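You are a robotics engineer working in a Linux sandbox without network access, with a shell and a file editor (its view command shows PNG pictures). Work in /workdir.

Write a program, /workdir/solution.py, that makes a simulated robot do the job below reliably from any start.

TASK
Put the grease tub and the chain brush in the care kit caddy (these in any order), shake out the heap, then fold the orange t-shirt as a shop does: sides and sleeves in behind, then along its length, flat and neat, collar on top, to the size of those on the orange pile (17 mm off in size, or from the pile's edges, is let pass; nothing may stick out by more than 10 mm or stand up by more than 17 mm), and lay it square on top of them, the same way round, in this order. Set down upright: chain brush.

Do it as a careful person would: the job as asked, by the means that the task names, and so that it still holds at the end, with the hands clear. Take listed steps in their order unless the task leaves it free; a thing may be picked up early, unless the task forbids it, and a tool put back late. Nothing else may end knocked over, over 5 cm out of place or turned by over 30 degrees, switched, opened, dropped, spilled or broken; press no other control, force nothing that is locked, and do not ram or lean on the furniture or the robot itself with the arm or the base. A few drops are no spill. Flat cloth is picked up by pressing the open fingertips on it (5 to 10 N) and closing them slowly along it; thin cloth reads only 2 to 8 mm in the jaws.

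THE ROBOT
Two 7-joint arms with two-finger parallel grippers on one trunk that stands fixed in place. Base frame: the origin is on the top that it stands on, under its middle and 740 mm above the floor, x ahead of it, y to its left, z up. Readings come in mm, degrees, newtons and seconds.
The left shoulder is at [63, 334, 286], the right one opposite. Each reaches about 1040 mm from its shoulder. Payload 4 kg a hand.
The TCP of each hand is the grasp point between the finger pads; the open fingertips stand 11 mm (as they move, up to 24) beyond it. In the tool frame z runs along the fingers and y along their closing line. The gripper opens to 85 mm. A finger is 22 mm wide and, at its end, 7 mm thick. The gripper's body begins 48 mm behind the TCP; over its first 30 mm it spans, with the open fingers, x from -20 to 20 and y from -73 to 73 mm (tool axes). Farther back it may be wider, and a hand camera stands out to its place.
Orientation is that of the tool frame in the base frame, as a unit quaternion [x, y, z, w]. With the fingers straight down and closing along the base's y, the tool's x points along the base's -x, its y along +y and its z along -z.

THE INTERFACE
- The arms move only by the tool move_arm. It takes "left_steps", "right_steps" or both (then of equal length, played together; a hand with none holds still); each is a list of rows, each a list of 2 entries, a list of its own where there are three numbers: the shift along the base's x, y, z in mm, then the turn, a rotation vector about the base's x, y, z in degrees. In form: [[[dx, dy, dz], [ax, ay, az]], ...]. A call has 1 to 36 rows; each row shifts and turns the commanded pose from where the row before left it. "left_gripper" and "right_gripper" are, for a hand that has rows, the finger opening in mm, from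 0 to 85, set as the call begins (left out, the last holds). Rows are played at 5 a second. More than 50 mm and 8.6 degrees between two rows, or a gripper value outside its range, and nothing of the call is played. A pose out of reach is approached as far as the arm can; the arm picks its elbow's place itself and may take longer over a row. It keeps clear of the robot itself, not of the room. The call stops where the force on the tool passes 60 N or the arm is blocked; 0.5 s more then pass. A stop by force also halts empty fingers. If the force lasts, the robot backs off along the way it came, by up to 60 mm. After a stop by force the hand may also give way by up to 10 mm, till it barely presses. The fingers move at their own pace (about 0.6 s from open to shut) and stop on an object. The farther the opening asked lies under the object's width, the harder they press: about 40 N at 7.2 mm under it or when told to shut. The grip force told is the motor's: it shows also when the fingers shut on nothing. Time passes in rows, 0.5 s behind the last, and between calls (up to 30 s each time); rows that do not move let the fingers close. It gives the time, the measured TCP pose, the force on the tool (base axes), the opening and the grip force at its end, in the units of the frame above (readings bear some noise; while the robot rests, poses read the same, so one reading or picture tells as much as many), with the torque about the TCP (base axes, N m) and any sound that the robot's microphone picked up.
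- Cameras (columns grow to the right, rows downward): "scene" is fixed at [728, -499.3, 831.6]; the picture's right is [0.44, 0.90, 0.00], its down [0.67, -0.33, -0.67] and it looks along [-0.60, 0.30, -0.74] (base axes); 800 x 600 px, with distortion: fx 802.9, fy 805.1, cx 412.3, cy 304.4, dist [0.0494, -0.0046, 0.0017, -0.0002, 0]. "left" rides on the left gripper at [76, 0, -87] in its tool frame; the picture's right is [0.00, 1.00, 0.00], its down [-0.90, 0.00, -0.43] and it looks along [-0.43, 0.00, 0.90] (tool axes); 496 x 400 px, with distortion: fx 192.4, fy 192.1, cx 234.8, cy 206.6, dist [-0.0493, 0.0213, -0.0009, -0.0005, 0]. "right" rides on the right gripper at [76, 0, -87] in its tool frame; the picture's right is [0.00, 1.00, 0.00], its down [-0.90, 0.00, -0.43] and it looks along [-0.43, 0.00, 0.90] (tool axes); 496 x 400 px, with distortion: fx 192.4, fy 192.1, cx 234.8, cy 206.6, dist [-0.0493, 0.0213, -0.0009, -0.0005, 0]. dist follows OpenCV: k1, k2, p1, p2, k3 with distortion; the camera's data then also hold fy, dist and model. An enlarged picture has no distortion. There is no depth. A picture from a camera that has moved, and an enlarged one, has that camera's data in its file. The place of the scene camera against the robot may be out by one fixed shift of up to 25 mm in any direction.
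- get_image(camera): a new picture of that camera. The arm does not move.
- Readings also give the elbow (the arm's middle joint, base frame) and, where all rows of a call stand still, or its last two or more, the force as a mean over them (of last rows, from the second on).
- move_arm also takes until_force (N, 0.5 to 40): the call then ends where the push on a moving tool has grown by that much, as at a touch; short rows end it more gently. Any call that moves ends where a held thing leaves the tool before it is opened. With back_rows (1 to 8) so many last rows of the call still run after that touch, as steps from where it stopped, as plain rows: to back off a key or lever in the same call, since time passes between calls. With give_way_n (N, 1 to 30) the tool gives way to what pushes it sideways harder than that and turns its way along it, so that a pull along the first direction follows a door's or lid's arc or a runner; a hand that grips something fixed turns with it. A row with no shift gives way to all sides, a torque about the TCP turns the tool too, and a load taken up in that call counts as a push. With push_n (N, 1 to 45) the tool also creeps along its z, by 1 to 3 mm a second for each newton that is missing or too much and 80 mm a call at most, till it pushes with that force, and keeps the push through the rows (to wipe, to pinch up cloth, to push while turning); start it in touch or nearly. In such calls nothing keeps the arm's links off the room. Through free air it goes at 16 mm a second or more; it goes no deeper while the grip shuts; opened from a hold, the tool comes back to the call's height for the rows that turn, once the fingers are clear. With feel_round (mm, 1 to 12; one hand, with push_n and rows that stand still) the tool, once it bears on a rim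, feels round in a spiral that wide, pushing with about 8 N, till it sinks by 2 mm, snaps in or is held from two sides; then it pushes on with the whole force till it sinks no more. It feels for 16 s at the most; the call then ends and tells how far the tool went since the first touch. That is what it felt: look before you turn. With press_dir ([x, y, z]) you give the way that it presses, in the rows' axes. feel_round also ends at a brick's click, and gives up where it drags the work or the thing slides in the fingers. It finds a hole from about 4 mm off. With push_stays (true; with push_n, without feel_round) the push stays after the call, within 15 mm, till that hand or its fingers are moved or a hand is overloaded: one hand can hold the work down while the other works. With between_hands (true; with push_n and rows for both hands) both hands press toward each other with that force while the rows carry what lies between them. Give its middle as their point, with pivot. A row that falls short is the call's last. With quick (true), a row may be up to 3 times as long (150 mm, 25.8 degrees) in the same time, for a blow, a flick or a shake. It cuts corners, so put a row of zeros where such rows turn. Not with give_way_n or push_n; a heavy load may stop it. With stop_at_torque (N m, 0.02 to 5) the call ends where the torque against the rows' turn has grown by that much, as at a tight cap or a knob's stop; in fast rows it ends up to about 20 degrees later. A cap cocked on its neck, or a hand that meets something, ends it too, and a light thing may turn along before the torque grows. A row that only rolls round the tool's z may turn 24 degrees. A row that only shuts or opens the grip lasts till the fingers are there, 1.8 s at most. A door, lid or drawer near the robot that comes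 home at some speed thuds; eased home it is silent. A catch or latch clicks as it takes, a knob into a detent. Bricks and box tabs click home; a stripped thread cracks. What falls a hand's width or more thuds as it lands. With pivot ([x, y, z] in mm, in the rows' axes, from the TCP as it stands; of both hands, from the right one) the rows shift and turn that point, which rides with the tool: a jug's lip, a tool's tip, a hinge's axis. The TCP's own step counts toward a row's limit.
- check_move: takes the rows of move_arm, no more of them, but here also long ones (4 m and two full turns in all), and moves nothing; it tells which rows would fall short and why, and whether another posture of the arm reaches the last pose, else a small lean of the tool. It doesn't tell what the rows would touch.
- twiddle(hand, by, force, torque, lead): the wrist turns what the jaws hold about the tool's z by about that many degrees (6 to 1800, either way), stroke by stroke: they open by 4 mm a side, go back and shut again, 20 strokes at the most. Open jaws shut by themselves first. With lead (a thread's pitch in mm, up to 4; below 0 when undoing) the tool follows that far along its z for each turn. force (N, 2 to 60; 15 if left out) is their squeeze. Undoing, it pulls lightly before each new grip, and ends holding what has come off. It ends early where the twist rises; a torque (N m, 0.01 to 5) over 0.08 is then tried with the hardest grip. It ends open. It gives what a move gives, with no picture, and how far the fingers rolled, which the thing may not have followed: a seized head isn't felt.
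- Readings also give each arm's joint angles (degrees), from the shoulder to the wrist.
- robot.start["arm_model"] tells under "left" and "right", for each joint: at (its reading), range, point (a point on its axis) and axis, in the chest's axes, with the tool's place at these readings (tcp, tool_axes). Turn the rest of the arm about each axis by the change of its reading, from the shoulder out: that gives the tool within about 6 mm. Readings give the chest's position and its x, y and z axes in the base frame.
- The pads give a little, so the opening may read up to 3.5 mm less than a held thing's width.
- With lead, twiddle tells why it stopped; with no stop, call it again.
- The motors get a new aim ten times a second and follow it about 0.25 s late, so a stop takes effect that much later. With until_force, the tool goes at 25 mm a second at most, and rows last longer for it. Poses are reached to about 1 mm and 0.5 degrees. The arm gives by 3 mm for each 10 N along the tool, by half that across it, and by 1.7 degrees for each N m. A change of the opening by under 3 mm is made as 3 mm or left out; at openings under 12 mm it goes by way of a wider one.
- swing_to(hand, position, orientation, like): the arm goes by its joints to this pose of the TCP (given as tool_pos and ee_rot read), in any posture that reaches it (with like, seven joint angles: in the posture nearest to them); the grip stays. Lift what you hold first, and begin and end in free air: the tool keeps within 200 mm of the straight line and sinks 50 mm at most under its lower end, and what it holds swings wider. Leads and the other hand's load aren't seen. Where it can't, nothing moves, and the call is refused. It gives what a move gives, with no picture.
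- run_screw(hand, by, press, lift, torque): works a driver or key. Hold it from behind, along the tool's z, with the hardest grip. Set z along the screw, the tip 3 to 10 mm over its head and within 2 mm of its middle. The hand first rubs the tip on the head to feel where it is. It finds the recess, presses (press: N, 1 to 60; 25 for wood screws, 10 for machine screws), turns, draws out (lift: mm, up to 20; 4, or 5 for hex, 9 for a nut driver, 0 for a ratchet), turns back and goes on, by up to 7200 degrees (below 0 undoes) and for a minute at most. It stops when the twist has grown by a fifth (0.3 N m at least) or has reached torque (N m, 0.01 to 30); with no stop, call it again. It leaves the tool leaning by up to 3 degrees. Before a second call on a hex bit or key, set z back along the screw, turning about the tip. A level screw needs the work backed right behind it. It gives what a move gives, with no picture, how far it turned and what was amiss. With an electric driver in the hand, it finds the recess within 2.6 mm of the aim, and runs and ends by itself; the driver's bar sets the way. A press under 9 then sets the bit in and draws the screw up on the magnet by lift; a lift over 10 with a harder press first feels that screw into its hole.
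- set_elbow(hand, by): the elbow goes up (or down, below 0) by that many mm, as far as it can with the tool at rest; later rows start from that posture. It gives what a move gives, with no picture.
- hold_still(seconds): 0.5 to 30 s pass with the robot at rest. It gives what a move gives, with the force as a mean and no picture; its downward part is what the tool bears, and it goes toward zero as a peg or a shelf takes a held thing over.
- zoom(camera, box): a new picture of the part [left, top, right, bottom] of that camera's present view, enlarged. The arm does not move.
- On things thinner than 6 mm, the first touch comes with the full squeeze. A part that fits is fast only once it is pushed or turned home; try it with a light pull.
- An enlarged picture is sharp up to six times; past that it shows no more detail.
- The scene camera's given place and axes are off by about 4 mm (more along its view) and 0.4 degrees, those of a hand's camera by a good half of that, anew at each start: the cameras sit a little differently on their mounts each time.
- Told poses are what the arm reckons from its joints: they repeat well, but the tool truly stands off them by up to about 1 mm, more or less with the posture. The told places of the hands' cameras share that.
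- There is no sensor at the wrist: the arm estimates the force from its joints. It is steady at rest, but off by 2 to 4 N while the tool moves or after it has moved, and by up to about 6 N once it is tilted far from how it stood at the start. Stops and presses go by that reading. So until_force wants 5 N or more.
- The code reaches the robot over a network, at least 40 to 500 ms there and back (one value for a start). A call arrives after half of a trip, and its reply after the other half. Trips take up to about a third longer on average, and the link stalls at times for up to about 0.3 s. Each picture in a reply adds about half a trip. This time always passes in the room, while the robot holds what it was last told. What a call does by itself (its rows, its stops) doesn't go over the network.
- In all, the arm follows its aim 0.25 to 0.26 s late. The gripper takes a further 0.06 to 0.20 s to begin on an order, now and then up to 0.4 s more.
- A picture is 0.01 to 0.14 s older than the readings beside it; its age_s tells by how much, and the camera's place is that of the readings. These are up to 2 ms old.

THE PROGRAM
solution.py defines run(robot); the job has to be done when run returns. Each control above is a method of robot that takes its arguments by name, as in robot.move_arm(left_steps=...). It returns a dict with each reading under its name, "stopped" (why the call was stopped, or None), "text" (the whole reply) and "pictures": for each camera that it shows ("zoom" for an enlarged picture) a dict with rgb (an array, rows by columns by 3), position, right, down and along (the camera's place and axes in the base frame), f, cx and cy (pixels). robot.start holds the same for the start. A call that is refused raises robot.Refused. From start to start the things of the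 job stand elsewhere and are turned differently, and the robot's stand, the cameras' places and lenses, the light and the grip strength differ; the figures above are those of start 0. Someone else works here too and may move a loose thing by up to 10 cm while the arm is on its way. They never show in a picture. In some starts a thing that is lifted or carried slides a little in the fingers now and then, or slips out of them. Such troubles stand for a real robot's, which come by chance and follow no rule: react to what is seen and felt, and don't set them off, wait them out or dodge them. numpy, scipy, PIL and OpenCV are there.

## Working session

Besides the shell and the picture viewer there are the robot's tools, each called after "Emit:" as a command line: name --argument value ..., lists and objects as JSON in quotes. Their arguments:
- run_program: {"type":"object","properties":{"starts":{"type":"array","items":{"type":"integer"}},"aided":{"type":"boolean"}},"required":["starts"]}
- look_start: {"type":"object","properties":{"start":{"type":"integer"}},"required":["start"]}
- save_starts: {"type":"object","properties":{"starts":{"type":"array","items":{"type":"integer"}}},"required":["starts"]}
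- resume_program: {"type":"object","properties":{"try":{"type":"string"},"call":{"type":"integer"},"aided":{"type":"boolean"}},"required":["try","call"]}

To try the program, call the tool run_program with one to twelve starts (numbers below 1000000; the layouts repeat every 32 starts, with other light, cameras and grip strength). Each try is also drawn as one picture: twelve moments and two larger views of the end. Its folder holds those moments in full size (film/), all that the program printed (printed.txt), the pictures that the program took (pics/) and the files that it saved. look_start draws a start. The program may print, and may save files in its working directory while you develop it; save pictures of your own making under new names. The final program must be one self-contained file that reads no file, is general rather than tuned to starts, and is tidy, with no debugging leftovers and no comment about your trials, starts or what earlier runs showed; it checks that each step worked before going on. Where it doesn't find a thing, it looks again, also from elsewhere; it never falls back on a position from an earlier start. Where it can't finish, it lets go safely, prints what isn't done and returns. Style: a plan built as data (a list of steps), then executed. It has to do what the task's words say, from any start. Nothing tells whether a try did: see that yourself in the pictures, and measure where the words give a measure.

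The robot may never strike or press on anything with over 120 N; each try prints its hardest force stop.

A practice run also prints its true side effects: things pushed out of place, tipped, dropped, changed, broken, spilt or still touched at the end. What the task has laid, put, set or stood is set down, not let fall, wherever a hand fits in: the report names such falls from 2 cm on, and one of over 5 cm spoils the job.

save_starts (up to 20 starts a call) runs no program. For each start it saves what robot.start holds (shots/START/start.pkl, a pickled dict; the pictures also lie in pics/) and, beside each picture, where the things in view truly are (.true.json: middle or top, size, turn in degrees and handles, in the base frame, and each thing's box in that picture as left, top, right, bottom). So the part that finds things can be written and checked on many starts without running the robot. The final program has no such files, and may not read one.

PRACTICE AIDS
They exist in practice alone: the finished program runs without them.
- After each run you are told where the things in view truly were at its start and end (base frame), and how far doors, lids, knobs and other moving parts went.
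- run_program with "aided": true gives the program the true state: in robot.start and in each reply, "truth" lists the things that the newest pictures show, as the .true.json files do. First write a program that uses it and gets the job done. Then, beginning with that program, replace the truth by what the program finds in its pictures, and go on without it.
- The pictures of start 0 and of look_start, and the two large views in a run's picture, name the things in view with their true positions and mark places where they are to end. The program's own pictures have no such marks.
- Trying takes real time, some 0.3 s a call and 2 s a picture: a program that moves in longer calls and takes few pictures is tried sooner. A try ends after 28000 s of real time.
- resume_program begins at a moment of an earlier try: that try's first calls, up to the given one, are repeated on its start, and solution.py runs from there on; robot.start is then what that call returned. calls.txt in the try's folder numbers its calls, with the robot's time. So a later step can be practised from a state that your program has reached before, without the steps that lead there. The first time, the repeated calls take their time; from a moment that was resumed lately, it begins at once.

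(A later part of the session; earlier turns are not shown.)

```bash
cd /workdir; cat src/f_kit.py src/g_spread.py
```

```text
# ---------------------------------------------------------------------------------------------
# Finding the care kit
# ---------------------------------------------------------------------------------------------
CADDY_SIZE, CADDY_RIM, TRAY_OFFSET, TRAY_HALF, TRAY_FLOOR = (180.0, 268.0), 22.0, -44.0, 85.0, 4.0
BENCH_EDGE = -250.0


def balanced(plan):
    """The plan's colours as shares of the bench top's grey."""
    rgb = cv2.GaussianBlur(plan.rgb, (0, 0), 0.8).astype(np.float32) + 1
    plain = rgb[plan.seen & (rgb.min(2) > 0.7 * rgb.max(2)) & (rgb[..., 1] < 1.09 * rgb.mean(2))]
    level = plain.sum(1)
    low, high = np.percentile(level, [70, 92])
    return rgb / np.median(plain[(level >= low) & (level <= high)], 0)


def seen_at(plan, image, offset):
    """What each place of a plan finds in an image, so far away from itself."""
    shift = np.column_stack([np.eye(2), -np.asarray(offset) / plan.scale])
    return cv2.warpAffine(image, shift, image.shape[::-1], borderMode=cv2.BORDER_REPLICATE)


def summit(plan, score):
    peak = plan.grid.reshape(-1, 2)[np.argmax(score)]
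    return plan.grid[(score >= 0.9 * score.max()) & (norm(plan.grid - peak) < 8)].mean(0)


def boxes(plan, mask, least):
    """Middle, direction of the long side, width and length of each patch."""
    for part in blobs(mask & plan.seen & (plan.grid[..., 1] > BENCH_EDGE), least):
        centre, (a, b), angle = cv2.minAreaRect(plan.grid[part].astype(np.float32))
        yield Frame(centre, (angle + 90 * (b > a)) % 180), min(a, b), max(a, b), part


def best_box(plan, mask, size, tolerance):
    found = [(np.hypot(width - size[0], length - size[1]), frame)
             for frame, width, length, _ in boxes(plan, mask, 0.4 * size[0] * size[1])]
    misfit, frame = min(found, key=lambda item: item[0], default=(np.inf, None))
    return frame if misfit < tolerance else None


def find_caddy(view, low, high):
    """The caddy: a box of its size that is darker than the bench on all four sides."""
    plan = view.plan(low, high, CADDY_RIM, 2)
    grey = np.log(cv2.GaussianBlur(plan.rgb, (0, 0), 0.7).max(2) + 10.0).astype(np.float32)
    best, found = 0.08, None
    for angle in range(60, 121, 3):
        sides = []
        for turn, reach, length in ((0, *CADDY_SIZE[::-1]), (90, *CADDY_SIZE), (180, *CADDY_SIZE[::-1]), (270, *CADDY_SIZE)):
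            out = toward(angle + turn)
            step = np.clip(seen_at(plan, grey, 6 * out) - seen_at(plan, grey, -4 * out), -0.2, 0.5)
            sides.append(np.mean([seen_at(plan, step, reach / 2 * out + share * length * left_of(out))
                                  for share in np.linspace(-0.45, 0.45, 10)], 0))
        score = (np.min(sides, 0) + np.mean(sides, 0)) / 2 * (np.min(sides, 0) > 0.04)
        if score.max() > best:
            best, found = score.max(), Frame(summit(plan, score), angle)
    log("caddy", round(best, 2)) #DEV
    return found


def find_brush(view, low, high, z=35.0):
    """The brush's wooden back."""
    plan = view.plan(low, high, z)
    colour = balanced(plan)
    r, g, b = cv2.split(colour)
    hue = (g - b) / np.maximum(r - b, 0.01)
    wood = opened((r - b > 0.22 * r) & (r > 0.35) & (hue > 0.3) & (hue < 0.74), 3)
    for part in blobs(wood, 500):
        wood[part] = r[part] > 0.82 * np.percentile(r[part], 70)
    return best_box(plan, opened(wood, 2), (20, 60), 16)


def find_tub(view, low, high, z=38.0):
    """The tub's lid: a round white patch that is brighter than all round it."""
    plan = view.plan(low, high, z)
    colour = balanced(plan)
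    white = cv2.GaussianBlur(closed_grey(colour.min(2), 3), (0, 0), 0.8)
    steps = [np.clip(seen_at(plan, white, 17 * toward(angle)) - seen_at(plan, white, 23.5 * toward(angle)), -0.1, 0.25)
             for angle in range(0, 360, 15)]
    roundness = (np.mean(steps, 0) + np.percentile(steps, 25, axis=0)) / 2
    lettered = cv2.blur(np.clip(colour[..., 0] - colour[..., 1:].max(2), 0, 0.15), (21, 21)) > 0.004
    score = roundness * (1 + lettered) * (cv2.erode(white, disc(14)) > 0.8) * plan.seen * (plan.grid[..., 1] > BENCH_EDGE)
    DEV["tub"] = (score.max(), score[norm(plan.grid - summit(plan, score)) > 25].max()) #DEV
    return Frame(summit(plan, score), 90) if score.max() > 0.15 else None


def find_bottles(view, low, high):
    """Middles and heights of the green and blue bottles and their caps."""
    plan = view.plan(low, high, 20)
    r, g, b = cv2.split(balanced(plan))
    strong = np.maximum(g, b)
    vivid = opened((strong - r > 0.5 * strong) & (strong - r > 0.17) | (strong - r > 0.24), 2)
    for _, width, length, part in boxes(plan, closed(vivid, 3), 80):
        if length < 90:
            tall = width > 25
            seen = view.project([*plan.grid[part].mean(0), plan.z])
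            yield view.on_level(seen, 58 if tall else 18)[0], 98 if tall else 20


# ---------------------------------------------------------------------------------------------
# Putting things in the caddy
# ---------------------------------------------------------------------------------------------
KIT_AREA = ((220.0, BENCH_EDGE), (780.0, 200.0))
TUB = {"name": "grease tub", "find": find_tub, "size": (40, 40, 38), "turns": range(0, 360, 15), "spot": (-30, 35)}
BRUSH = {"name": "chain brush", "find": find_brush, "size": (20, 60, 36), "turns": (0, 180), "spot": (25, -30)}


def bottle_rods(centre, height):
    if height < 50:
        return [upright_rod(centre, height, 9)]
    return [upright_rod(centre, 0.7 * height, 17), upright_rod(centre, height, 6)]


def caddy_rods(caddy):
    corners = caddy.place(np.array([-1, 1, 1, -1, -1]) * (CADDY_SIZE[0] / 2 - 4), np.array([-1, -1, 1, 1, -1]) * (CADDY_SIZE[1] / 2 - 4))
    return [[*a, CADDY_RIM - 5, *b, CADDY_RIM - 5, 5] for a, b in zip(corners, corners[1:])]


def thing_rods(thing, frame):
    width, length, height = thing["size"]
    ends = frame.place(0, np.array([-1, 1]) * (length - width + 1) / 2)
    return [[*ends[0], z, *ends[1], z, width / 2 + 2] for z in (width / 2, height - width / 3)]


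def look_over_kit(job):
    """Finds the caddy, the bottles and the things that belong in the caddy."""
    arms = job.arms
    for centre, height, yaw in (((490, -40), 470, 90), ((540, -60), 430, 60), ((450, -20), 500, 110)):
        arms.travel({"right": [moved(arms.aim["right"][:4], up=max(150 - arms.aim["right"][2], 0)), viewpoint(centre, height, yaw)]})
        arms.untwist("right")
        view = close_view(arms, "right", *KIT_AREA, CADDY_RIM)
        caddy = find_caddy(view, *KIT_AREA)
        bottles = list(find_bottles(view, *KIT_AREA))
        places = {thing["name"]: thing["find"](view, *KIT_AREA) for thing in (TUB, BRUSH)}
        if caddy and all(places.values()):
            job.caddy, job.bottles, job.places = caddy, bottles, places
            return
    raise Trouble("the caddy, the tub or the brush is not in view")


def kit_rods(job, but=None):
    rods = caddy_rods(job.caddy) + [rod for bottle in job.bottles for rod in bottle_rods(*bottle)]
    return np.array(rods + [rod for thing in (TUB, BRUSH) if thing is not but for rod in thing_rods(thing, job.places[thing["name"]])])


def in_tray(job, frame):
    return np.all(np.abs(job.caddy.own(frame.origin) - [0, TRAY_OFFSET]) < TRAY_HALF - 15)


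def backed_off(q, by):
    """The pose drawn back along the fingers."""
    back = np.array(q, float)
    back[..., :3] -= by * tool_axes(q)[..., 2]
    return back


def choose_grasp(arms, thing, frame, opening):
    """The clearest way to take a standing thing by its sides."""
    yaws = [in_range("right", frame.origin, frame.angle + turn) for turn in thing["turns"]]
    poses = np.vstack([with_leans([*frame.origin, z, yaw]) for yaw in yaws for z in (12, 18, 24)])
    sideways = np.abs(np.sum(poses[:, 4:] * left_of(toward(poses[:, 3])).T, 1))
    cost = sum(arms.strain("right", backed_off(poses, by), opening, 0, arms.other_arm("right")) for by in (0, 30)) / 2
    cost += 3 * sideways + 0.8 * poses[:, 2] + 0.04 * np.abs(poses[:, 3] - arms.aim["right"][3])
    return poses[np.argmin(cost)]


def hover_over(job, thing, opening):
    """Brings the open hand over a thing, until a last look shows it still in place. Gives the grasp."""
    arms, frame = job.arms, job.places[thing["name"]]
    for _ in range(4):
        grasp = choose_grasp(arms, thing, frame, opening)
        hover = backed_off(grasp, 80)
        above = backed_off(grasp, 170)
        arms.travel({"right": [[*arms.aim["right"][:3], above[3]], moved(above[:4], up=60)]}, grip=opening)
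        arms.go({"right": above})
        arms.untwist("right")
        arms.go({"right": hover})
        area = frame.origin - 130, frame.origin + 130
        seen = thing["find"](arms.look("right"), *area)
        log("hover", thing["name"], grasp.round(), seen and (seen.origin - frame.origin).round(1)) #DEV
        if seen is None:
            raise Trouble("the %s is no longer where it was seen" % thing["name"])
        shift, turn = seen.origin - frame.origin, wrap(2 * (seen.angle - frame.angle)) / 2
        if norm(shift) < 9 and abs(turn) < 10:
            return moved(grasp, shift)
        frame = seen
    raise Trouble("the %s does not stay in place" % thing["name"])


def carrying_height(job, thing, start, end):
    """How high a thing has to be lifted to pass over all that stands on its way."""
    way = np.linspace(start, end, 30)
    tops = [rod[5] + rod[6] for rod in kit_rods(job, thing)
            if norm(way[:, None] - np.linspace(rod[:2], rod[3:5], 20)).min() < rod[6] + thing["size"][1] / 2 + 4]
    return max(tops + [CADDY_RIM]) + 12


def stow(job, thing):
    """Stands a thing in the caddy's tray, and looks whether it is there."""
    arms, width = job.arms, thing["size"][0]
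    if in_tray(job, job.places[thing["name"]]):
        return
    arms.things = kit_rods(job, thing)
    opening = width + 20
    grasp = hover_over(job, thing, opening)
    if arms.go({"right": [backed_off(grasp, 45), grasp]}, step=5, until_force=7):
        raise Trouble("the fingers met something on their way to the %s" % thing["name"])
    arms.grip(["right"], width - 7, rows=3)
    if abs(arms.gap("right") - width) > 5:
        raise Trouble("the %s is not in the jaws" % thing["name"])
    spot = job.caddy.place(thing["spot"][0], thing["spot"][1] + TRAY_OFFSET)
    lifted = moved(grasp, up=carrying_height(job, thing, grasp[:2], spot))
    over = moved(lifted, spot - grasp[:2])
    arms.go({"right": [lifted, lifted, over, over]}, step=35)
    arms.go({"right": moved(grasp, spot - grasp[:2], TRAY_FLOOR - 4)}, step=5, until_force=7)
    arms.grip(["right"], opening)
    arms.go({"right": backed_off(arms.aim["right"], 110)})
    look_over_kit(job)
    if not in_tray(job, job.places[thing["name"]]):
        raise Trouble("the %s is not in the caddy" % thing["name"])


# ---------------------------------------------------------------------------------------------
# From the heap to the flat shirt
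# ---------------------------------------------------------------------------------------------
CLOTH_AREA = ((-90.0, -130.0), (520.0, WALL))
HEAP_VIEWS = ((240, 200), (130, 230), (340, 150))
LAY_ANGLE, HEM_SPAN = -17.0, 292.0


def check_camera(job):
    """Looks at the heap twice from one place, with the left hand turned half round: what differs is its camera's error."""
    arms = job.arms
    heap = find_cloth(arms, "left", [viewpoint(place, 460, -90) for place in HEAP_VIEWS], CLOTH_AREA, 20)
    centre, seen = np.clip(heap, [120, 150], [290, 250]), []
    for yaw in (-100, 80):
        arms.travel({"left": [*(centre - CAMERA_OUT * toward(yaw)), 420 - CAMERA_UP, yaw]})
        seen.append(warm_hue(close_look(arms, "left", centre - 140, centre + 140, 10).rgb)[1])
    match = cv2.matchTemplate(seen[0], seen[1][20:-20, 20:-20], cv2.TM_CCOEFF_NORMED)
    _, score, _, peak = cv2.minMaxLoc(match)
    log("camera error", Frame((20, 20), -100).own(peak).round(1) / 2, round(score, 3)) #DEV
    if score > 0.9:
        arms.camera_error["left"] += Frame((20, 20), -100).own(peak) / 2


def make_room(job):
    """Takes the left hand out of the right one's way."""
    job.arms.travel({"left": [[200, 300, 356, -90], [-50, 180, 306, -60]]}, grip=40)
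    job.arms.untwist("left")


def free_length(job):
    """How far along the wall the bench is clear of the care kit."""
    return min([centre[0] for centre, height in job.bottles if height > 50] + [job.caddy.origin[0] - CADDY_SIZE[0] / 2 - 20])


def find_heap(job):
    """A close look at the heap, from above."""
    arms = job.arms
    arms.things = kit_rods(job)
    centre = find_cloth(arms, "right", [viewpoint(np.add(place, (90, -60)), 487, 90) for place in HEAP_VIEWS], CLOTH_AREA, 20)
    arms.travel({"right": viewpoint(centre + [-20, 30], 360, 100)})
    plan = close_look(arms, "right", centre - 180, centre + 180)
    return plan, cloth_mask(plan)


def open_heap(job):
    """Lifts the heap by a sleeve and by a fold, and draws it out so that the other sleeve lies free."""
    arms = job.arms
    plan, mask = find_heap(job)
    centre = plan.grid[mask].mean(0)
    tip, tip_out = cloth_tip(plan, mask, toward(113), 3)
    fold, fold_out = cloth_tip(plan, mask, toward(heading(tip - centre) + 80))
    dev_draw("heap", plan, mask, [tip, fold]) #DEV
    tip, fold = tip - 11 * tip_out, fold - 15 * fold_out
    left_yaw = nearest_yaw("left", fold, heading(fold_out), 0)
    right_yaw = nearest_yaw("right", tip, heading(tip_out), 90)
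    arms.travel({"right": [centre[0] + 130, 250, 250, 100], "left": [*fold, 150, left_yaw]})
    take_edges(arms, {"left": (*fold, left_yaw)}, {"left": -fold_out}, 40)
    aside = fold + 10 * fold_out
    arms.travel({"left": [*aside, 12, left_yaw], "right": [*tip, 100, right_yaw]})
    right_yaw = level_yaw(arms, "right", tip, right_yaw)
    take_edges(arms, {"right": (*tip, right_yaw)}, {"right": -0.3 * tip_out}, 34, 2.0)
    arms.travel({"left": [[*aside, 76, left_yaw], [max(centre[0] - 150, 20), 250, 236, 0], [60, 260, 476, 0], [60, 120, 476, 0]],
                 "right": [[*(tip + [10, -10]), 86, right_yaw], [centre[0] + 110, 290, 236, 45], [390, 260, 476, 0], [390, 120, 476, 0]]})
    arms.travel({"left": [[60, 150, 416, 0], [60, 380, 176, 0], [70, 385, 21, 0]],
                 "right": [[390, 150, 416, 0], [390, 380, 176, 0], [380, 380, 116, 0]]}, step=40)
    check_hold(arms, HANDS)
    arms.grip(["left"], 40)


def shake_by_sleeves(job):
    """Takes the other sleeve as well, shakes the shirt and lays it down with its hem to the wall."""
    arms = job.arms
    arms.travel({"left": [moved(arms.aim["left"][:4], (-5, -10), 105), viewpoint((140, 150), 330, -60)]})
    plan = close_look(arms, "left", (0, 20), (330, 330))
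    mask = cloth_mask(plan)
    tip, out = cloth_tip(plan, mask, (-0.2, -1), 1)
    dev_draw("apex", plan, mask, [tip, tip - 15 * out]) #DEV
    spot = tip - 14 * out
    yaw = nearest_yaw("left", spot, heading(out), 60)
    arms.travel({"left": [*spot, 150, yaw]})
    take_edges(arms, {"left": (*spot, yaw)}, {"left": -out}, 40, 2.0)
    arms.travel({"left": [[*spot, 146, yaw], [-30, 290, 406, 0]], "right": [[400, 350, 226, 0], [440, 290, 406, 0]]})
    shake(arms, toward(90))
    way = [(355, 376), (350, 345), (290, 300), (180, 186)]
    arms.travel({"left": [[-30, v, z, 0] for v, z in way] + [[-10, 195, 15, 0]],
                 "right": [[440, v, z, 0] for v, z in way] + [[min(free_length(job), 410), 205, 15, 0]]}, step=40)
    check_hold(arms, HANDS)
    arms.grip(HANDS, 40)


def take_hem(arms, plan, mask, outward, rightward):
    """Pinches the corners of the hem, given the way it faces and the way from the left hand to the right one."""
    corners = {hand: cloth_tip(plan, mask, outward + 0.6 * side * rightward, 1)[0] for hand, side in zip(HANDS, (-1, 1))}
    dev_draw("hem", plan, mask, list(corners.values())) #DEV
    log("hem span", norm(corners["right"] - corners["left"])) #DEV
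    along = unit(corners["right"] - corners["left"])
    spots = {hand: (*(corners[hand] + side * 12 * along - outward), heading(along) + turn)
             for hand, side, turn in (("left", 1, 0), ("right", -1, 180))}
    arms.travel({hand: [u, v, 130, yaw] for hand, (u, v, yaw) in spots.items()})
    arms.untwist("right")
    take_edges(arms, spots, {hand: -outward for hand in HANDS})


def by_hem(centre, z, turn=LAY_ANGLE - 90, width=HEM_SPAN):
    """Stops for both hands as they hold the hem."""
    return pair(centre, turn, width, z, (turn, turn + 180))


def shake_by_hem(job):
    """Takes the hem's corners, shakes the shirt out and turns it to hang across the bench."""
    arms = job.arms
    arms.travel({"left": [moved(arms.aim["left"][:4], up=120), viewpoint((200, 320), 380, -90)],
                 "right": [moved(arms.aim["right"][:4], up=140), [440, 150, 200, 100]]})
    plan = close_look(arms, "left", (-30, 200), (450, WALL))
    take_hem(arms, plan, cloth_mask(plan), toward(90), toward(0))
    middle = min(190, free_length(job) - 215)
    arms.travel(in_turn(by_hem((middle, 340), 150, 0, HEM_SPAN - 7), by_hem((middle, 300), 480, 0)))
    shake(arms, toward(90))
    check_hold(arms, HANDS)
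    arms.travel(in_turn(by_hem((200, 230), 480, -20), by_hem((200, 230), 480, -40), by_hem((200, 220), 480, -60),
                        by_hem((215, 210), 480, -80), by_hem((250, 190), 480, -95)))


def lay_face_down(job):
    """Lays the hanging shirt along the bench, collar first, and once more if it is found to lie elsewhere."""
    arms = job.arms
    line = Frame((np.interp(free_length(job), [353, 403, 503], [-42, -15, 60]), 243), LAY_ANGLE)
    way = [by_hem(line.place(x, y), z) for x, y, z in ((0, 300, 360), (15, 140, 225), (10, 30, 80), (0, -12, 6))]
    planned = Frame(line.place(13, 405), LAY_ANGLE + 1.5)
    for last_pass in (False, False, True):
        arms.travel(by_hem(line.place(0, 350), 470))
        arms.travel(in_turn(by_hem(line.place(0, 410), 450), by_hem(line.place(0, 410), 425)), step=15)
        arms.travel(in_turn(*way), step=45)
        check_hold(arms, HANDS)
        stroke_out(arms, -line.along, 18, {hand: 7 for hand in HANDS})
        arms.go({hand: moved(arms.aim[hand], up=30) for hand in HANDS}, step=10)
        job.shirt = planned
        locate_shirt(job)
        off = norm(job.shirt.place(0, [0, -BODY_LENGTH]) - planned.place(0, [0, -BODY_LENGTH]))
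        log("off", off.round()) #DEV
        if DEV.pop("relay", 0): off += 50 #DEV
        if last_pass or np.all(off < [45, 30]):
            return
        take_hem(arms, *job.sight, -job.shirt.along, -job.shirt.across)
        arms.travel(in_turn(*way[-2::-1]), step=35)


def locate_shirt(job):
    plan, mask = survey(job)
    drift = plan.grid[mask].mean(0) - job.shirt.place(0, -208)
    log("drift", drift.round()) #DEV
    job.shirt, misfit = fit_spread(plan, mask, Frame(job.shirt.origin + drift * (norm(drift) > 30), job.shirt.angle))
    log("frame", job.shirt.origin.round(), round(job.shirt.angle, 1), "misfit", np.percentile(np.abs(misfit), [50, 80, 95]).round(1)) #DEV
    if np.percentile(np.abs(misfit), 80) > 25 or mask.sum() < 110000:
        raise Spoilt("the shirt does not lie spread out")
    if np.sum(mask & ~orange(plan.rgb)) > 900:
        raise Spoilt("the shirt lies face up")


def survey(job, y=-220, height=520, z=6.0):
    """Takes both hands away from the shirt and looks at it from above."""
    arms = job.arms
    arms.travel({"left": [moved(arms.aim["left"][:4], up=100), viewpoint(job.shirt.place(0, y) - [0, 25], height, -90)],
                 "right": [moved(arms.aim["right"][:4], up=130), [450, -40, 260, 20]]})
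    for hand in HANDS:
        arms.untwist(hand, 25)
    plan = close_look(arms, "left", np.add(CLOTH_AREA[0], [-60, 0]), CLOTH_AREA[1], z)
    job.sight = plan, cloth_mask(plan)
    return job.sight
```

```bash
cd /workdir; cat src/h_fold.py src/i_pile.py
```

```text
# ---------------------------------------------------------------------------------------------
# Folding
# ---------------------------------------------------------------------------------------------
ARCH = np.array([[0.12, 0.45], [0.3, 0.85], [0.5, 1.0], [0.7, 0.8], [0.88, 0.3], [1.0, 0.0]])
FOLDED_WIDTH, FOLDED_LENGTH = 186.0, 258.0


def cloth_points(job):
    """The places that the shirt covers, in its own frame."""
    plan, mask = job.sight or survey(job)
    return job.shirt.own(plan.grid[opened(mask, 3)])


def collar_top(own):
    return np.percentile(own[own[:, 1] > -60, 1], 99.7)


def side_edges(own, y, band=12):
    """Where the outline lies on either side, the wall's side first."""
    row = own[abs(own[:, 1] - y) < band, 0]
    if not len(row):
        raise Spoilt("the shirt's outline is not where it should be")
    return np.percentile(row, [99.5, 0.5])


def align_frame(job, lowest):
    """Lays the shirt's frame along the middle of the folded strip, with its origin at the collar's top."""
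    own, rows = cloth_points(job), np.arange(lowest, -40, 15)
    slope, offset = np.polyfit(rows, [side_edges(own, y).mean() for y in rows], 1)
    job.shirt = Frame(job.shirt.place(offset, 0), job.shirt.angle + np.degrees(np.arctan(slope)))
    job.shirt = Frame(job.shirt.place(0, collar_top(cloth_points(job))), job.shirt.angle)
    return cloth_points(job)


def find_cuff(job, side):
    """Where to pinch a sleeve: its distance from the middle line, and its y."""
    own = cloth_points(job) * [side, 1]
    upper = own[own[:, 1] > -175]
    reach = upper @ [1, 0.15]
    return upper[reach > reach.max() - 3].mean(0) - [7, 4]


def tucked_in(job, side):
    """How far the outline falls short at a shoulder or under an arm."""
    plan, mask = job.sight
    places = job.shirt.place(side * np.array([130, 150, HALF_BODY, HALF_BODY]), np.array([-38, -50, -215, -240]))
    return max(-plan.sample(depth_map(plan, mask), places).min(), 0)


def stretch_sleeves(job):
    """Draws the sleeves apart until the chest lies flat."""
    arms, shirt, sides = job.arms, job.shirt, {"left": 1, "right": -1}
    cuffs = {hand: find_cuff(job, side) for hand, side in sides.items()}
    slack = {hand: 2 * tucked_in(job, side) for hand, side in sides.items()}
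    log("cuffs", np.round(list(cuffs.values())).tolist(), "slack", np.round(list(slack.values()))) #DEV
    spots = {hand: (*shirt.place(sides[hand] * x, y), shirt.angle) for hand, (x, y) in cuffs.items()}
    arms.travel({hand: [u, v, 130, yaw] for hand, (u, v, yaw) in spots.items()})
    take_edges(arms, spots, {hand: -side * shirt.across for hand, side in sides.items()}, least=1.5)
    ends = {hand: [*shirt.place(sides[hand] * min(x + slack[hand] + 4, 222), max(y, -135)), 18, shirt.angle] for hand, (x, y) in cuffs.items()}
    with contextlib.suppress(Slip):
        arms.go(arms.plan({hand: [moved(arms.aim[hand][:4], up=10), end, moved(end, up=-10)] for hand, end in ends.items()}, spacing=20), step=6)
    arms.grip(HANDS, 30)
    locate_shirt(job)


def arch(start, end, height):
    return [moved(start + (end - start) * share, up=height * rise) for share, rise in ARCH]


def turn_over(arms, ends, steepness, spare, play):
    """Carries the pinched cloth over in an arch, to a stop for each hand. Shortly before it is laid down, spare tells
    for each hand how much too far out the crease lies; if that is over the play, the cloth is lifted and carried farther."""
    starts, first = {hand: arms.aim[hand][:4].copy() for hand in ends}, 0
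    for last_pass in (False, False, True):
        spans = {hand: end[:2] - starts[hand][:2] for hand, end in ends.items()}
        ways = {hand: arch(starts[hand], end, steepness[hand] * norm(spans[hand]) / 2) for hand, end in ends.items()}
        arms.travel({hand: way[first:-1] for hand, way in ways.items()}, step=30)
        check_hold(arms, ends)
        excess = {hand: np.clip(spare(hand), 0, 25) for hand in ends}
        if last_pass or max(excess.values()) < play:
            break
        arms.travel({hand: way[3:1:-1] for hand, way in ways.items()}, step=30)
        ends, first = {hand: moved(end, 2 * excess[hand] * unit(spans[hand])) for hand, end in ends.items()}, 2
    arms.travel({hand: way[-1] for hand, way in ways.items()}, step=30)


def seen_by(job, hand, y, level):
    """The places of the shirt, in its own frame, that a hand's camera sees round a point of its middle line."""
    centre = job.shirt.place(0, y)
    plan = job.arms.look(hand).plan(centre - 190, centre + 190, level)
    own = job.shirt.own(plan.grid[opened(orange(plan.rgb) & plan.seen, 2)])
    return own[abs(own[:, 0]) < HALF_BODY]


def loose_parts(job, side):
    """Where to pinch the hem's corner and the sleeve on one side, as far as they still lie outside."""
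    own = cloth_points(job) * [side, 1]
    outside, grips = own[own[:, 0] > 132], {}
    if np.sum(outside[:, 1] < -350) > 100:
        hem = np.percentile(own[(own[:, 0] > 110) & (own[:, 0] < 140), 1], 0.3)
        grips["left"] = np.array([side_edges(own, hem + 22)[0] - 6, hem + 18])
    if np.sum(outside[:, 1] > -175) > 300:
        grips["right"] = find_cuff(job, side)
    return grips


def fold_side(job, side):
    """Folds one side with its sleeve in over the back."""
    arms, shirt, second = job.arms, job.shirt, side > 0
    grips = loose_parts(job, side)
    if not grips:
        return
    own = cloth_points(job) * [side, 1]
    rows = {"left": (own[:, 1].min() + 55, 30), "right": (-110, 50)}
    creases = {"left": (side_edges(own, *rows["left"]).sum() + FOLDED_WIDTH) / 2, "right": FOLDED_WIDTH / 2}
    if second:
        creases = {hand: side_edges(own, *rows[hand])[1] + FOLDED_WIDTH for hand in HANDS}
    bulge = {"left": 2, "right": 8}
    log("grips", side, np.round(list(grips.values())).tolist(), np.round(list(creases.values())), round(tucked_in(job, side))) #DEV

    def spare(hand):
        edges = side_edges(seen_by(job, hand, rows[hand][0], 10) * [side, 1], *rows[hand])
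        log("crease", side, hand, edges.round(), (edges[0] - creases[hand]).round()) #DEV
        return edges[0] - (edges[1] + FOLDED_WIDTH + bulge[hand] if second else creases[hand] + 20)

    spots = {hand: (*shirt.place(side * x, y), shirt.angle) for hand, (x, y) in grips.items()}
    arms.travel({hand: [u, v, 130, yaw] for hand, (u, v, yaw) in spots.items()})
    take_edges(arms, spots, {hand: -side * shirt.across for hand in spots}, least=1.2)
    allowance = {"left": 15, "right": 17} if second else {"left": 15, "right": 8}
    levels = {"left": 12, "right": 21 if second else 15}
    ends = {hand: np.array([*shirt.place(side * (2 * creases[hand] - x + allowance[hand]), y), levels[hand], shirt.angle])
            for hand, (x, y) in grips.items()}
    try:
        turn_over(arms, ends, {"left": 0.9, "right": 0.75}, spare, 9)
    except Slip:
        arms.travel({hand: [moved(end, up=20), end] for hand, end in ends.items()}, step=30)
    stroke_out(arms, -side * shirt.across, 22, {hand: levels[hand] for hand in ends})
    survey(job)
    log("crease after", side, [(side_edges(cloth_points(job) * [side, 1], *rows[hand]) - [creases[hand], 0]).round().tolist() for hand in HANDS]) #DEV
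    if loose_parts(job, side):
        raise Trouble("a part of that side still lies outside")


def fold_length(job):
    """Folds the hem up to the shoulders."""
    if cloth_points(job)[:, 1].min() > -300:
        return
    own = align_frame(job, -390)
    arms, shirt = job.arms, job.shirt
    widths = [np.ptp(side_edges(own, y)) for y in range(-390, -50, 40)]
    if max(widths) > FOLDED_WIDTH + 45 or min(widths) < FOLDED_WIDTH - 45:
        raise Spoilt("the folded sides do not run straight")
    grips = {hand: (x, own[abs(own[:, 0] - x) < 10, 1].min() + 9) for hand, x in zip(HANDS, side_edges(own, -395, 20) + [-16, 16])}
    hem = np.mean([y for x, y in grips.values()])
    log("grips", np.round(list(grips.values())).tolist(), "widths", np.round(widths)) #DEV

    def spare(hand):
        seen = seen_by(job, hand, -130, 15) * [1 if hand == "left" else -1, 1]
        fold = np.median([seen[abs(seen[:, 0] - x) < 4, 1].min(initial=-200) for x in range(30, 75, 5)])
        top = np.clip(seen[:, 1].max(initial=0), 0, 20)
        log("fold", hand, fold.round(), "top", seen[:, 1].max().round()) #DEV
        return top - fold - FOLDED_LENGTH

    yaws = {"left": shirt.angle + 90, "right": shirt.angle + 270}
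    spots = {hand: (*shirt.place(x, y), yaws[hand]) for hand, (x, y) in grips.items()}
    arms.travel({"left": [[60, 330, 250, -20], [*spots["left"][:2], 100, yaws["left"]]],
                 "right": [[250, 80, 250, 130], [*spots["right"][:2], 100, yaws["right"]]]})
    take_edges(arms, spots, {hand: shirt.along for hand in HANDS}, 44, from_outside=True)
    goals = {"left": -99, "right": -109}
    try:
        turn_over(arms, {hand: np.array([*shirt.place(x, goals[hand] + hem - y), 26, yaws[hand]]) for hand, (x, y) in grips.items()},
                  {hand: 0.85 for hand in HANDS}, spare, 3)
    except Slip:
        arms.travel({hand: arch(arms.aim[hand][:4], np.array([u, v, 12, yaw]), 80) for hand, (u, v, yaw) in spots.items()}, step=30)
        raise
    stroke_out(arms, shirt.along, 30, {hand: 29 for hand in HANDS})
    arms.travel({"left": [moved(arms.aim["left"][:4], up=90), [*shirt.place(100, -200), 250, 0]],
                 "right": [moved(arms.aim["right"][:4], up=130), [380, 0, 260, 120]]})


# ---------------------------------------------------------------------------------------------
# Onto the pile
# ---------------------------------------------------------------------------------------------
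PILE_AREA = ((-560.0, BENCH_EDGE), (-60.0, 220.0))
PILE_VIEWS = ((-270, -30), (-350, -60), (-240, -110))
PILE_SIZE, PILE_TOP, PILE_MIDDLE = np.array([189.0, 229.0]), 62.0, np.array([0.0, -108.0])
DRAWN_OUT = ((-0.085, 1.04), (0.09, 0.87), (0.37, 0.64), (0.645, 0.385), (0.855, 0.17))


def round_post(arms, to_pile):
    """Swings the left arm between its own foot and the post, to the pile's side of them or back."""
    here, there = (-20, -100) if to_pile else (-100, -20)
    if (heading(arms.aim["left"][:2] - FOOT["left"]) < -60) != to_pile:
        arms.travel({"left": [*(FOOT["left"] + 235 * toward(here)), 385, here - 20]})
        arms.swing("left", np.array([*(FOOT["left"] + 235 * toward(there)), 385, there - 20, 0, 0]))


def find_pile(job):
    """Finds the top shirt of the orange pile, and the way its collar points."""
    arms = job.arms
    round_post(arms, True)
    centre = find_cloth(arms, "left", [viewpoint(place, 480, -120) for place in PILE_VIEWS], PILE_AREA, PILE_TOP - 10)
    for height, yaw in ((420, -120), (440, -100), (400, -140)):
        arms.travel({"left": viewpoint(centre, height, yaw)})
        plan = close_look(arms, "left", centre - 190, centre + 190, PILE_TOP - 10)
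        mask = cloth_mask(plan)
        centre = plan.grid[mask].mean(0)
        fits = [fit_outline(plan, mask, FOLDED, Frame(centre + 113 * toward(angle), angle)) for angle in (60, 90, 120)]
        job.pile, misfit = min(fits, key=lambda fit: np.abs(fit[1]).mean())
        log("pile", job.pile.origin.round(), round(job.pile.angle, 1), np.abs(misfit).mean().round(1)) #DEV
        if np.abs(misfit).mean() < 6:
            round_post(arms, False)
            return
    raise Trouble("the pile's outline is not clear")


def clear_bottles(job):
    """Draws the folded shirt back by its fold, where a bottle leaves no room for a hand at its shoulders."""
    for _ in range(2):
        survey(job, -120, 400, 12)
        own = align_frame(job, -200)
        bottles = [job.shirt.own(centre) for centre, height in job.bottles if height > 50]
        room = min([y + 0.5 * max(abs(abs(x) - 72) - 25, 0) for x, y in bottles if y > -30], default=np.inf)
        log("room", np.round(room)) #DEV
        if room > 36:
            return
        fold = job.shirt.place(0, own[abs(own[:, 0]) < 12, 1].min())
        tug(job.arms, fold, -job.shirt.along, min(56 - room, 35), 0, -100)
        job.sight = None


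def hanging(frame, width, z):
    """Stops for both hands as they hold the folded shirt by its shoulders; the frame points the way its collar will."""
    return pair(frame.origin, frame.angle - 90, width, z, (frame.angle - 270, frame.angle + 90))


def pinch_layers(arms, shirt, places, inner, outer):
    """Pinches the folded shirt from its upper edge to a line across it, with the inner fingers kept on that line."""
    opening, width = outer - inner, places[1] - places[0]
    line = Frame(shirt.place(places.mean(), (inner + outer) / 2), shirt.angle + 180)
    arms.grip(HANDS, opening)
    arms.steer(in_turn(hanging(line, width, 40)), cant=-4)
    arms.go({hand: grazing(arms.aim[hand], opening) for hand in HANDS}, step=10)
    for gap in (*np.linspace(opening, 15, 5)[1:], 0):
        by = (opening - 15) / 8 - 0.5 if gap else 3
        arms.go({hand: grazing(moved(arms.aim[hand], by * line.along), max(gap, 10)) for hand in HANDS}, grip=gap)


def hangs_below(arms, frame, level):
    """Whether cloth hangs down past a level, between the hands."""
    view = arms.look("scene")
    x, z = np.meshgrid(np.arange(-110.0, 110, 2), np.arange(0.0, 300, 2))
    pixels = view.project(np.dstack([frame.place(x, 0), z])).astype(np.float32)
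    cloth = opened(orange(cv2.remap(view.rgb, pixels[..., 0], pixels[..., 1], cv2.INTER_LINEAR)), 2)
    log("hangs to", [z[cloth & (abs(x - k) < 15)].min(initial=999) for k in (-60, 0, 60)], "level", round(level)) #DEV
    return np.sum(cloth & (z < level)) > 60


def take_shoulders(job):
    """Pinches all layers of the folded shirt at both its shoulders, and lifts it."""
    own = align_frame(job, -200)
    arms, shirt = job.arms, job.shirt
    sides = side_edges(own, -90, 25)[::-1]
    places, top = sides + [20, -20], collar_top(own)
    edge = max(own[abs(own[:, 0] - x) < 9, 1].max() for x in places)
    fold = np.mean([own[abs(own[:, 0] - x) < 15, 1].min() for x in places / 2])
    inner, width = max(top - max(75 + 1.5 * (top - fold - 236), 62), edge - 82), places[1] - places[0]
    line = Frame(shirt.place(places.mean(), (inner + edge) / 2), shirt.angle + 180)
    log("shoulders", sides.round(), "top", top.round(), "edge", edge.round(), "L", (top - fold).round(), "inner", (inner - top).round()) #DEV
    arms.travel({"left": [*line.place(130, 60), 240, line.angle - 270]})
    arms.travel({"right": [[400, 120, 260, 130], [*line.place(-110, -20), 220, line.angle + 30]]})
    arms.steer(in_turn(hanging(line, width + 30, 130)))
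    pinch_layers(arms, shirt, places, inner, edge + 2)
    line, reach = Frame(shirt.place(places.mean(), inner + 9), line.angle), inner - fold + 5

    def lead(*way):
        arms.steer(in_turn(*[hanging(Frame(line.place(0, y), line.angle), width, z) for y, z in way]), step=25)

    def all_layers():
        log("layers", arms.gap("left"), arms.gap("right")) #DEV
        return min(arms.gap(hand) for hand in HANDS) > 3.2

    way_back = [(0, 10)]
    if all_layers():
        lead((15, 55), (50, 120))
        way_back = [(15, 55), (-5, 12)]
    if all_layers():
        lead((105, 175), (155, 240), (160, 320))
        way_back = [(250, 400), (310, 380), (310, 330), (190, 220), (60, 90), (-35, 12)]
    if all_layers() and not hangs_below(arms, Frame(line.place(0, 160), line.angle), 320 - reach - 75):
        job.held = width, reach, top - fold - 16
        return
    lead(*way_back)
    stroke_out(arms, shirt.along, 25, {hand: 12 for hand in HANDS})
    raise Trouble("a hand does not hold all layers")


def lay_on_pile(job):
    """Carries the hanging shirt round the post and draws it onto the pile, its fold first."""
    arms, pile, (width, reach, length) = job.arms, job.pile, job.held
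    fold = -106 - length / 2

    def over_pile(*way):
        return in_turn(*[hanging(Frame(pile.place(0, y), pile.angle), width, PILE_TOP + z) for y, z in way])

    clear = reach + 45
    way = [Frame((10, 160), 125), Frame((-120, 90), 110), Frame((pile.origin[0] - 10, 40), (pile.angle + 100) / 2)]
    arms.steer(in_turn(*[hanging(frame, width, PILE_TOP + clear + z) for frame, z in zip(way, (-10, 0, 0))]), step=35)
    arms.steer(over_pile((-130, clear), (fold - 8, clear - 6)), step=30)
    check_hold(arms, HANDS)
    arms.steer(over_pile(*[(fold + y * reach, z * reach) for y, z in DRAWN_OUT], (fold + reach, 10)), step=20, spacing=22)
    check_hold(arms, HANDS)
    arms.grip(HANDS, 36)
    with contextlib.suppress(OutOfReach):
        arms.steer(over_pile((fold + reach + 8, 14), (5, 14)), step=12, spacing=25, graze=True)
    with contextlib.suppress(OutOfReach):
        arms.steer({hand: [moved(arms.aim[hand][:4], -10 * pile.along, 50)] for hand in HANDS}, step=25)
    arms.steer(in_turn(hanging(Frame(pile.place(0, -60), pile.angle), width + 50, 240)), step=25, spacing=70)
    arms.steer({"right": [[-50, 110, 260, 170], [200, 150, 300, 120]]}, spacing=70)


def top_shirt(job):
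    """The places that the laid shirt covers, in the pile's frame, and its height at each."""
    if job.relief is None:
        arms, centre, yaw, views = job.arms, job.pile.place(0, -112), -120, []
        for side in (0, -1, 1):
            arms.travel({"left": viewpoint(centre + side * 70 * left_of(toward(yaw)), 410, yaw)}, grip=60)
            arms.untwist("left")
            views.append(close_view(arms, "left", centre - 150, centre + 150, 80))
        log("PILE", DEV["n"] - 4) #DEV
        x, y = np.meshgrid(np.arange(-125, 125.0), np.arange(-255, 40.0))
        height = relief(views, job.pile.place(x, y), PILE_TOP + np.arange(-4, 62, 1.5)) - PILE_TOP
        height = ndimage.gaussian_filter(height, 3)
        pixels = views[0].project(np.dstack([job.pile.place(x, y), PILE_TOP + np.maximum(height, 8)])).astype(np.float32)
        colour = closed(orange(cv2.remap(views[0].rgb, pixels[..., 0], pixels[..., 1], cv2.INTER_LINEAR)), 12)
        raised = height > np.where((y > -58) & (abs(x) < 45), 2, 11)
        parts = blobs(opened(ndimage.binary_fill_holes(ndimage.binary_fill_holes(colour) & raised), 4), 20000)
        if not parts:
            raise Trouble("the shirt is not seen on the pile")
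        job.relief = np.stack([x, y], -1)[parts[0]], height[parts[0]]
        log("edges", top_edges(job.relief[0]).round().tolist(), "high", job.relief[1].max().round()) #DEV
    return job.relief


def top_edges(own):
    """The laid shirt's lowest x and y, and its highest x and y."""
    sides = np.median([side_edges(own, y, 5) for y in range(-180, -40, 10)], 0)
    fold = np.percentile([own[abs(own[:, 0] - x) < 3, 1].min(initial=0) for x in range(-70, 71, 5)], 20)
    return np.array([[sides[1], fold], [sides[0], own[:, 1].max()]])


def humps(own, height, least):
    """The places that stand up, from the fold to the collar."""
    height, found = height * np.all(np.abs(own - PILE_MIDDLE) < [84, 108], 1), []
    while height.max() > least and len(found) < 7:
        found.append(np.clip(own[np.argmax(height)], PILE_MIDDLE - [74, 98], PILE_MIDDLE + [74, 104]))
        log("pat", found[-1], height.max().round()) #DEV
        height[norm(own - found[-1]) < 36] = 0
    return sorted(found, key=lambda hump: hump[1])


def press(job, x, way, turn):
    """Leads the left hand's fingertips along a way on the pile, given as y and height, from above and back up."""
    arms, pile = job.arms, job.pile
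    (first, _), (last, _) = way[0], way[-1]
    yaw = nearest_yaw("left", pile.place(x, first), pile.angle + turn, -130 - 0.67 * turn)
    arms.travel({"left": [*pile.place(x, first), PILE_TOP + 70, yaw]}, grip=22)
    end = grazing(arms.plan({"left": [[*pile.place(x, last), PILE_TOP + 9, yaw]]}, cant=0)["left"][-1], 22)
    arms.go({"left": [moved(end, (y - last) * pile.along, PILE_TOP + z + 1) for y, z in [(first, 70), *way, (last, 70)]]}, step=21)
    job.relief = None


def pat_down(job, limits):
    """Presses the places that stand up, once for each of some heights."""
    for least in limits:
        for x, y in humps(*top_shirt(job), least):
            press(job, x, [(y, 9), (y, 9)], 0)


def smooth_collar(job):
    """Strokes both ends of the collar outward."""
    own = top_shirt(job)[0]
    neck = np.mean(top_edges(own)[:, 0])
    for side in (1, -1):
        half = own[abs(side * (own[:, 0] - neck) - 50) < 32]
        x, y = half[half[:, 1] > half[:, 1].max() - 3].mean(0)
        log("collar", round(x), round(y)) #DEV
        press(job, x, [(y - 34, 40), (y - 24, 20), (y - 14, 14), (y - 4, 13), (y + 4, 13)], 90)


def draw_square(job):
    """Draws the shirt by its fold or by its shoulders, where its ends lie off those of the pile."""
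    arms, pile = job.arms, job.pile
    for _ in range(2):
        own = top_shirt(job)[0]
        fold, top = top_edges(own)[:, 1] - PILE_MIDDLE[1]
        spare = np.clip(PILE_SIZE[1] - 8 - (top - fold), 0, 12)
        if spare < 7 and max(-fold, top) < PILE_SIZE[1] / 2 + 7 and min(-fold, top) > PILE_SIZE[1] / 2 - 13:
            return
        to_fold, to_collar = (spare + top + fold) / 2, (spare - top - fold) / 2
        log("square", round(fold), round(top), round(to_fold), round(to_collar)) #DEV
        if to_fold > 4:
            edge = pile.place(0, np.median([own[abs(own[:, 0] - x) < 3, 1].min() for x in range(-20, 21, 5)]))
            tug(arms, edge, -pile.along, min(to_fold + 7, 28), PILE_TOP + 5, -190)
            job.relief = None
        if to_collar > 6:
            for x in (-66, 66):
                edge = pile.place(x, own[abs(own[:, 0] - x) < 8, 1].max())
                tug(arms, edge, pile.along, min(to_collar + 6, 24), PILE_TOP + 5, -190)
            job.relief = None


def check_pile(job):
    """Measures the laid shirt against the pile."""
    own, height = top_shirt(job)
    edges = top_edges(own)
    size, off = edges[1] - edges[0] - PILE_SIZE, np.abs(edges - PILE_MIDDLE) - PILE_SIZE / 2
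    if max(np.abs(size).max(), np.abs(off).max()) > 17:
        raise Trouble("it is off by %.0f mm in size and by %.0f mm at an edge" % (np.abs(size).max(), np.abs(off).max()))
    if height.max() > np.median(height) + 17:
        raise Trouble("a part stands up by %.0f mm" % (height.max() - np.median(height)))
```

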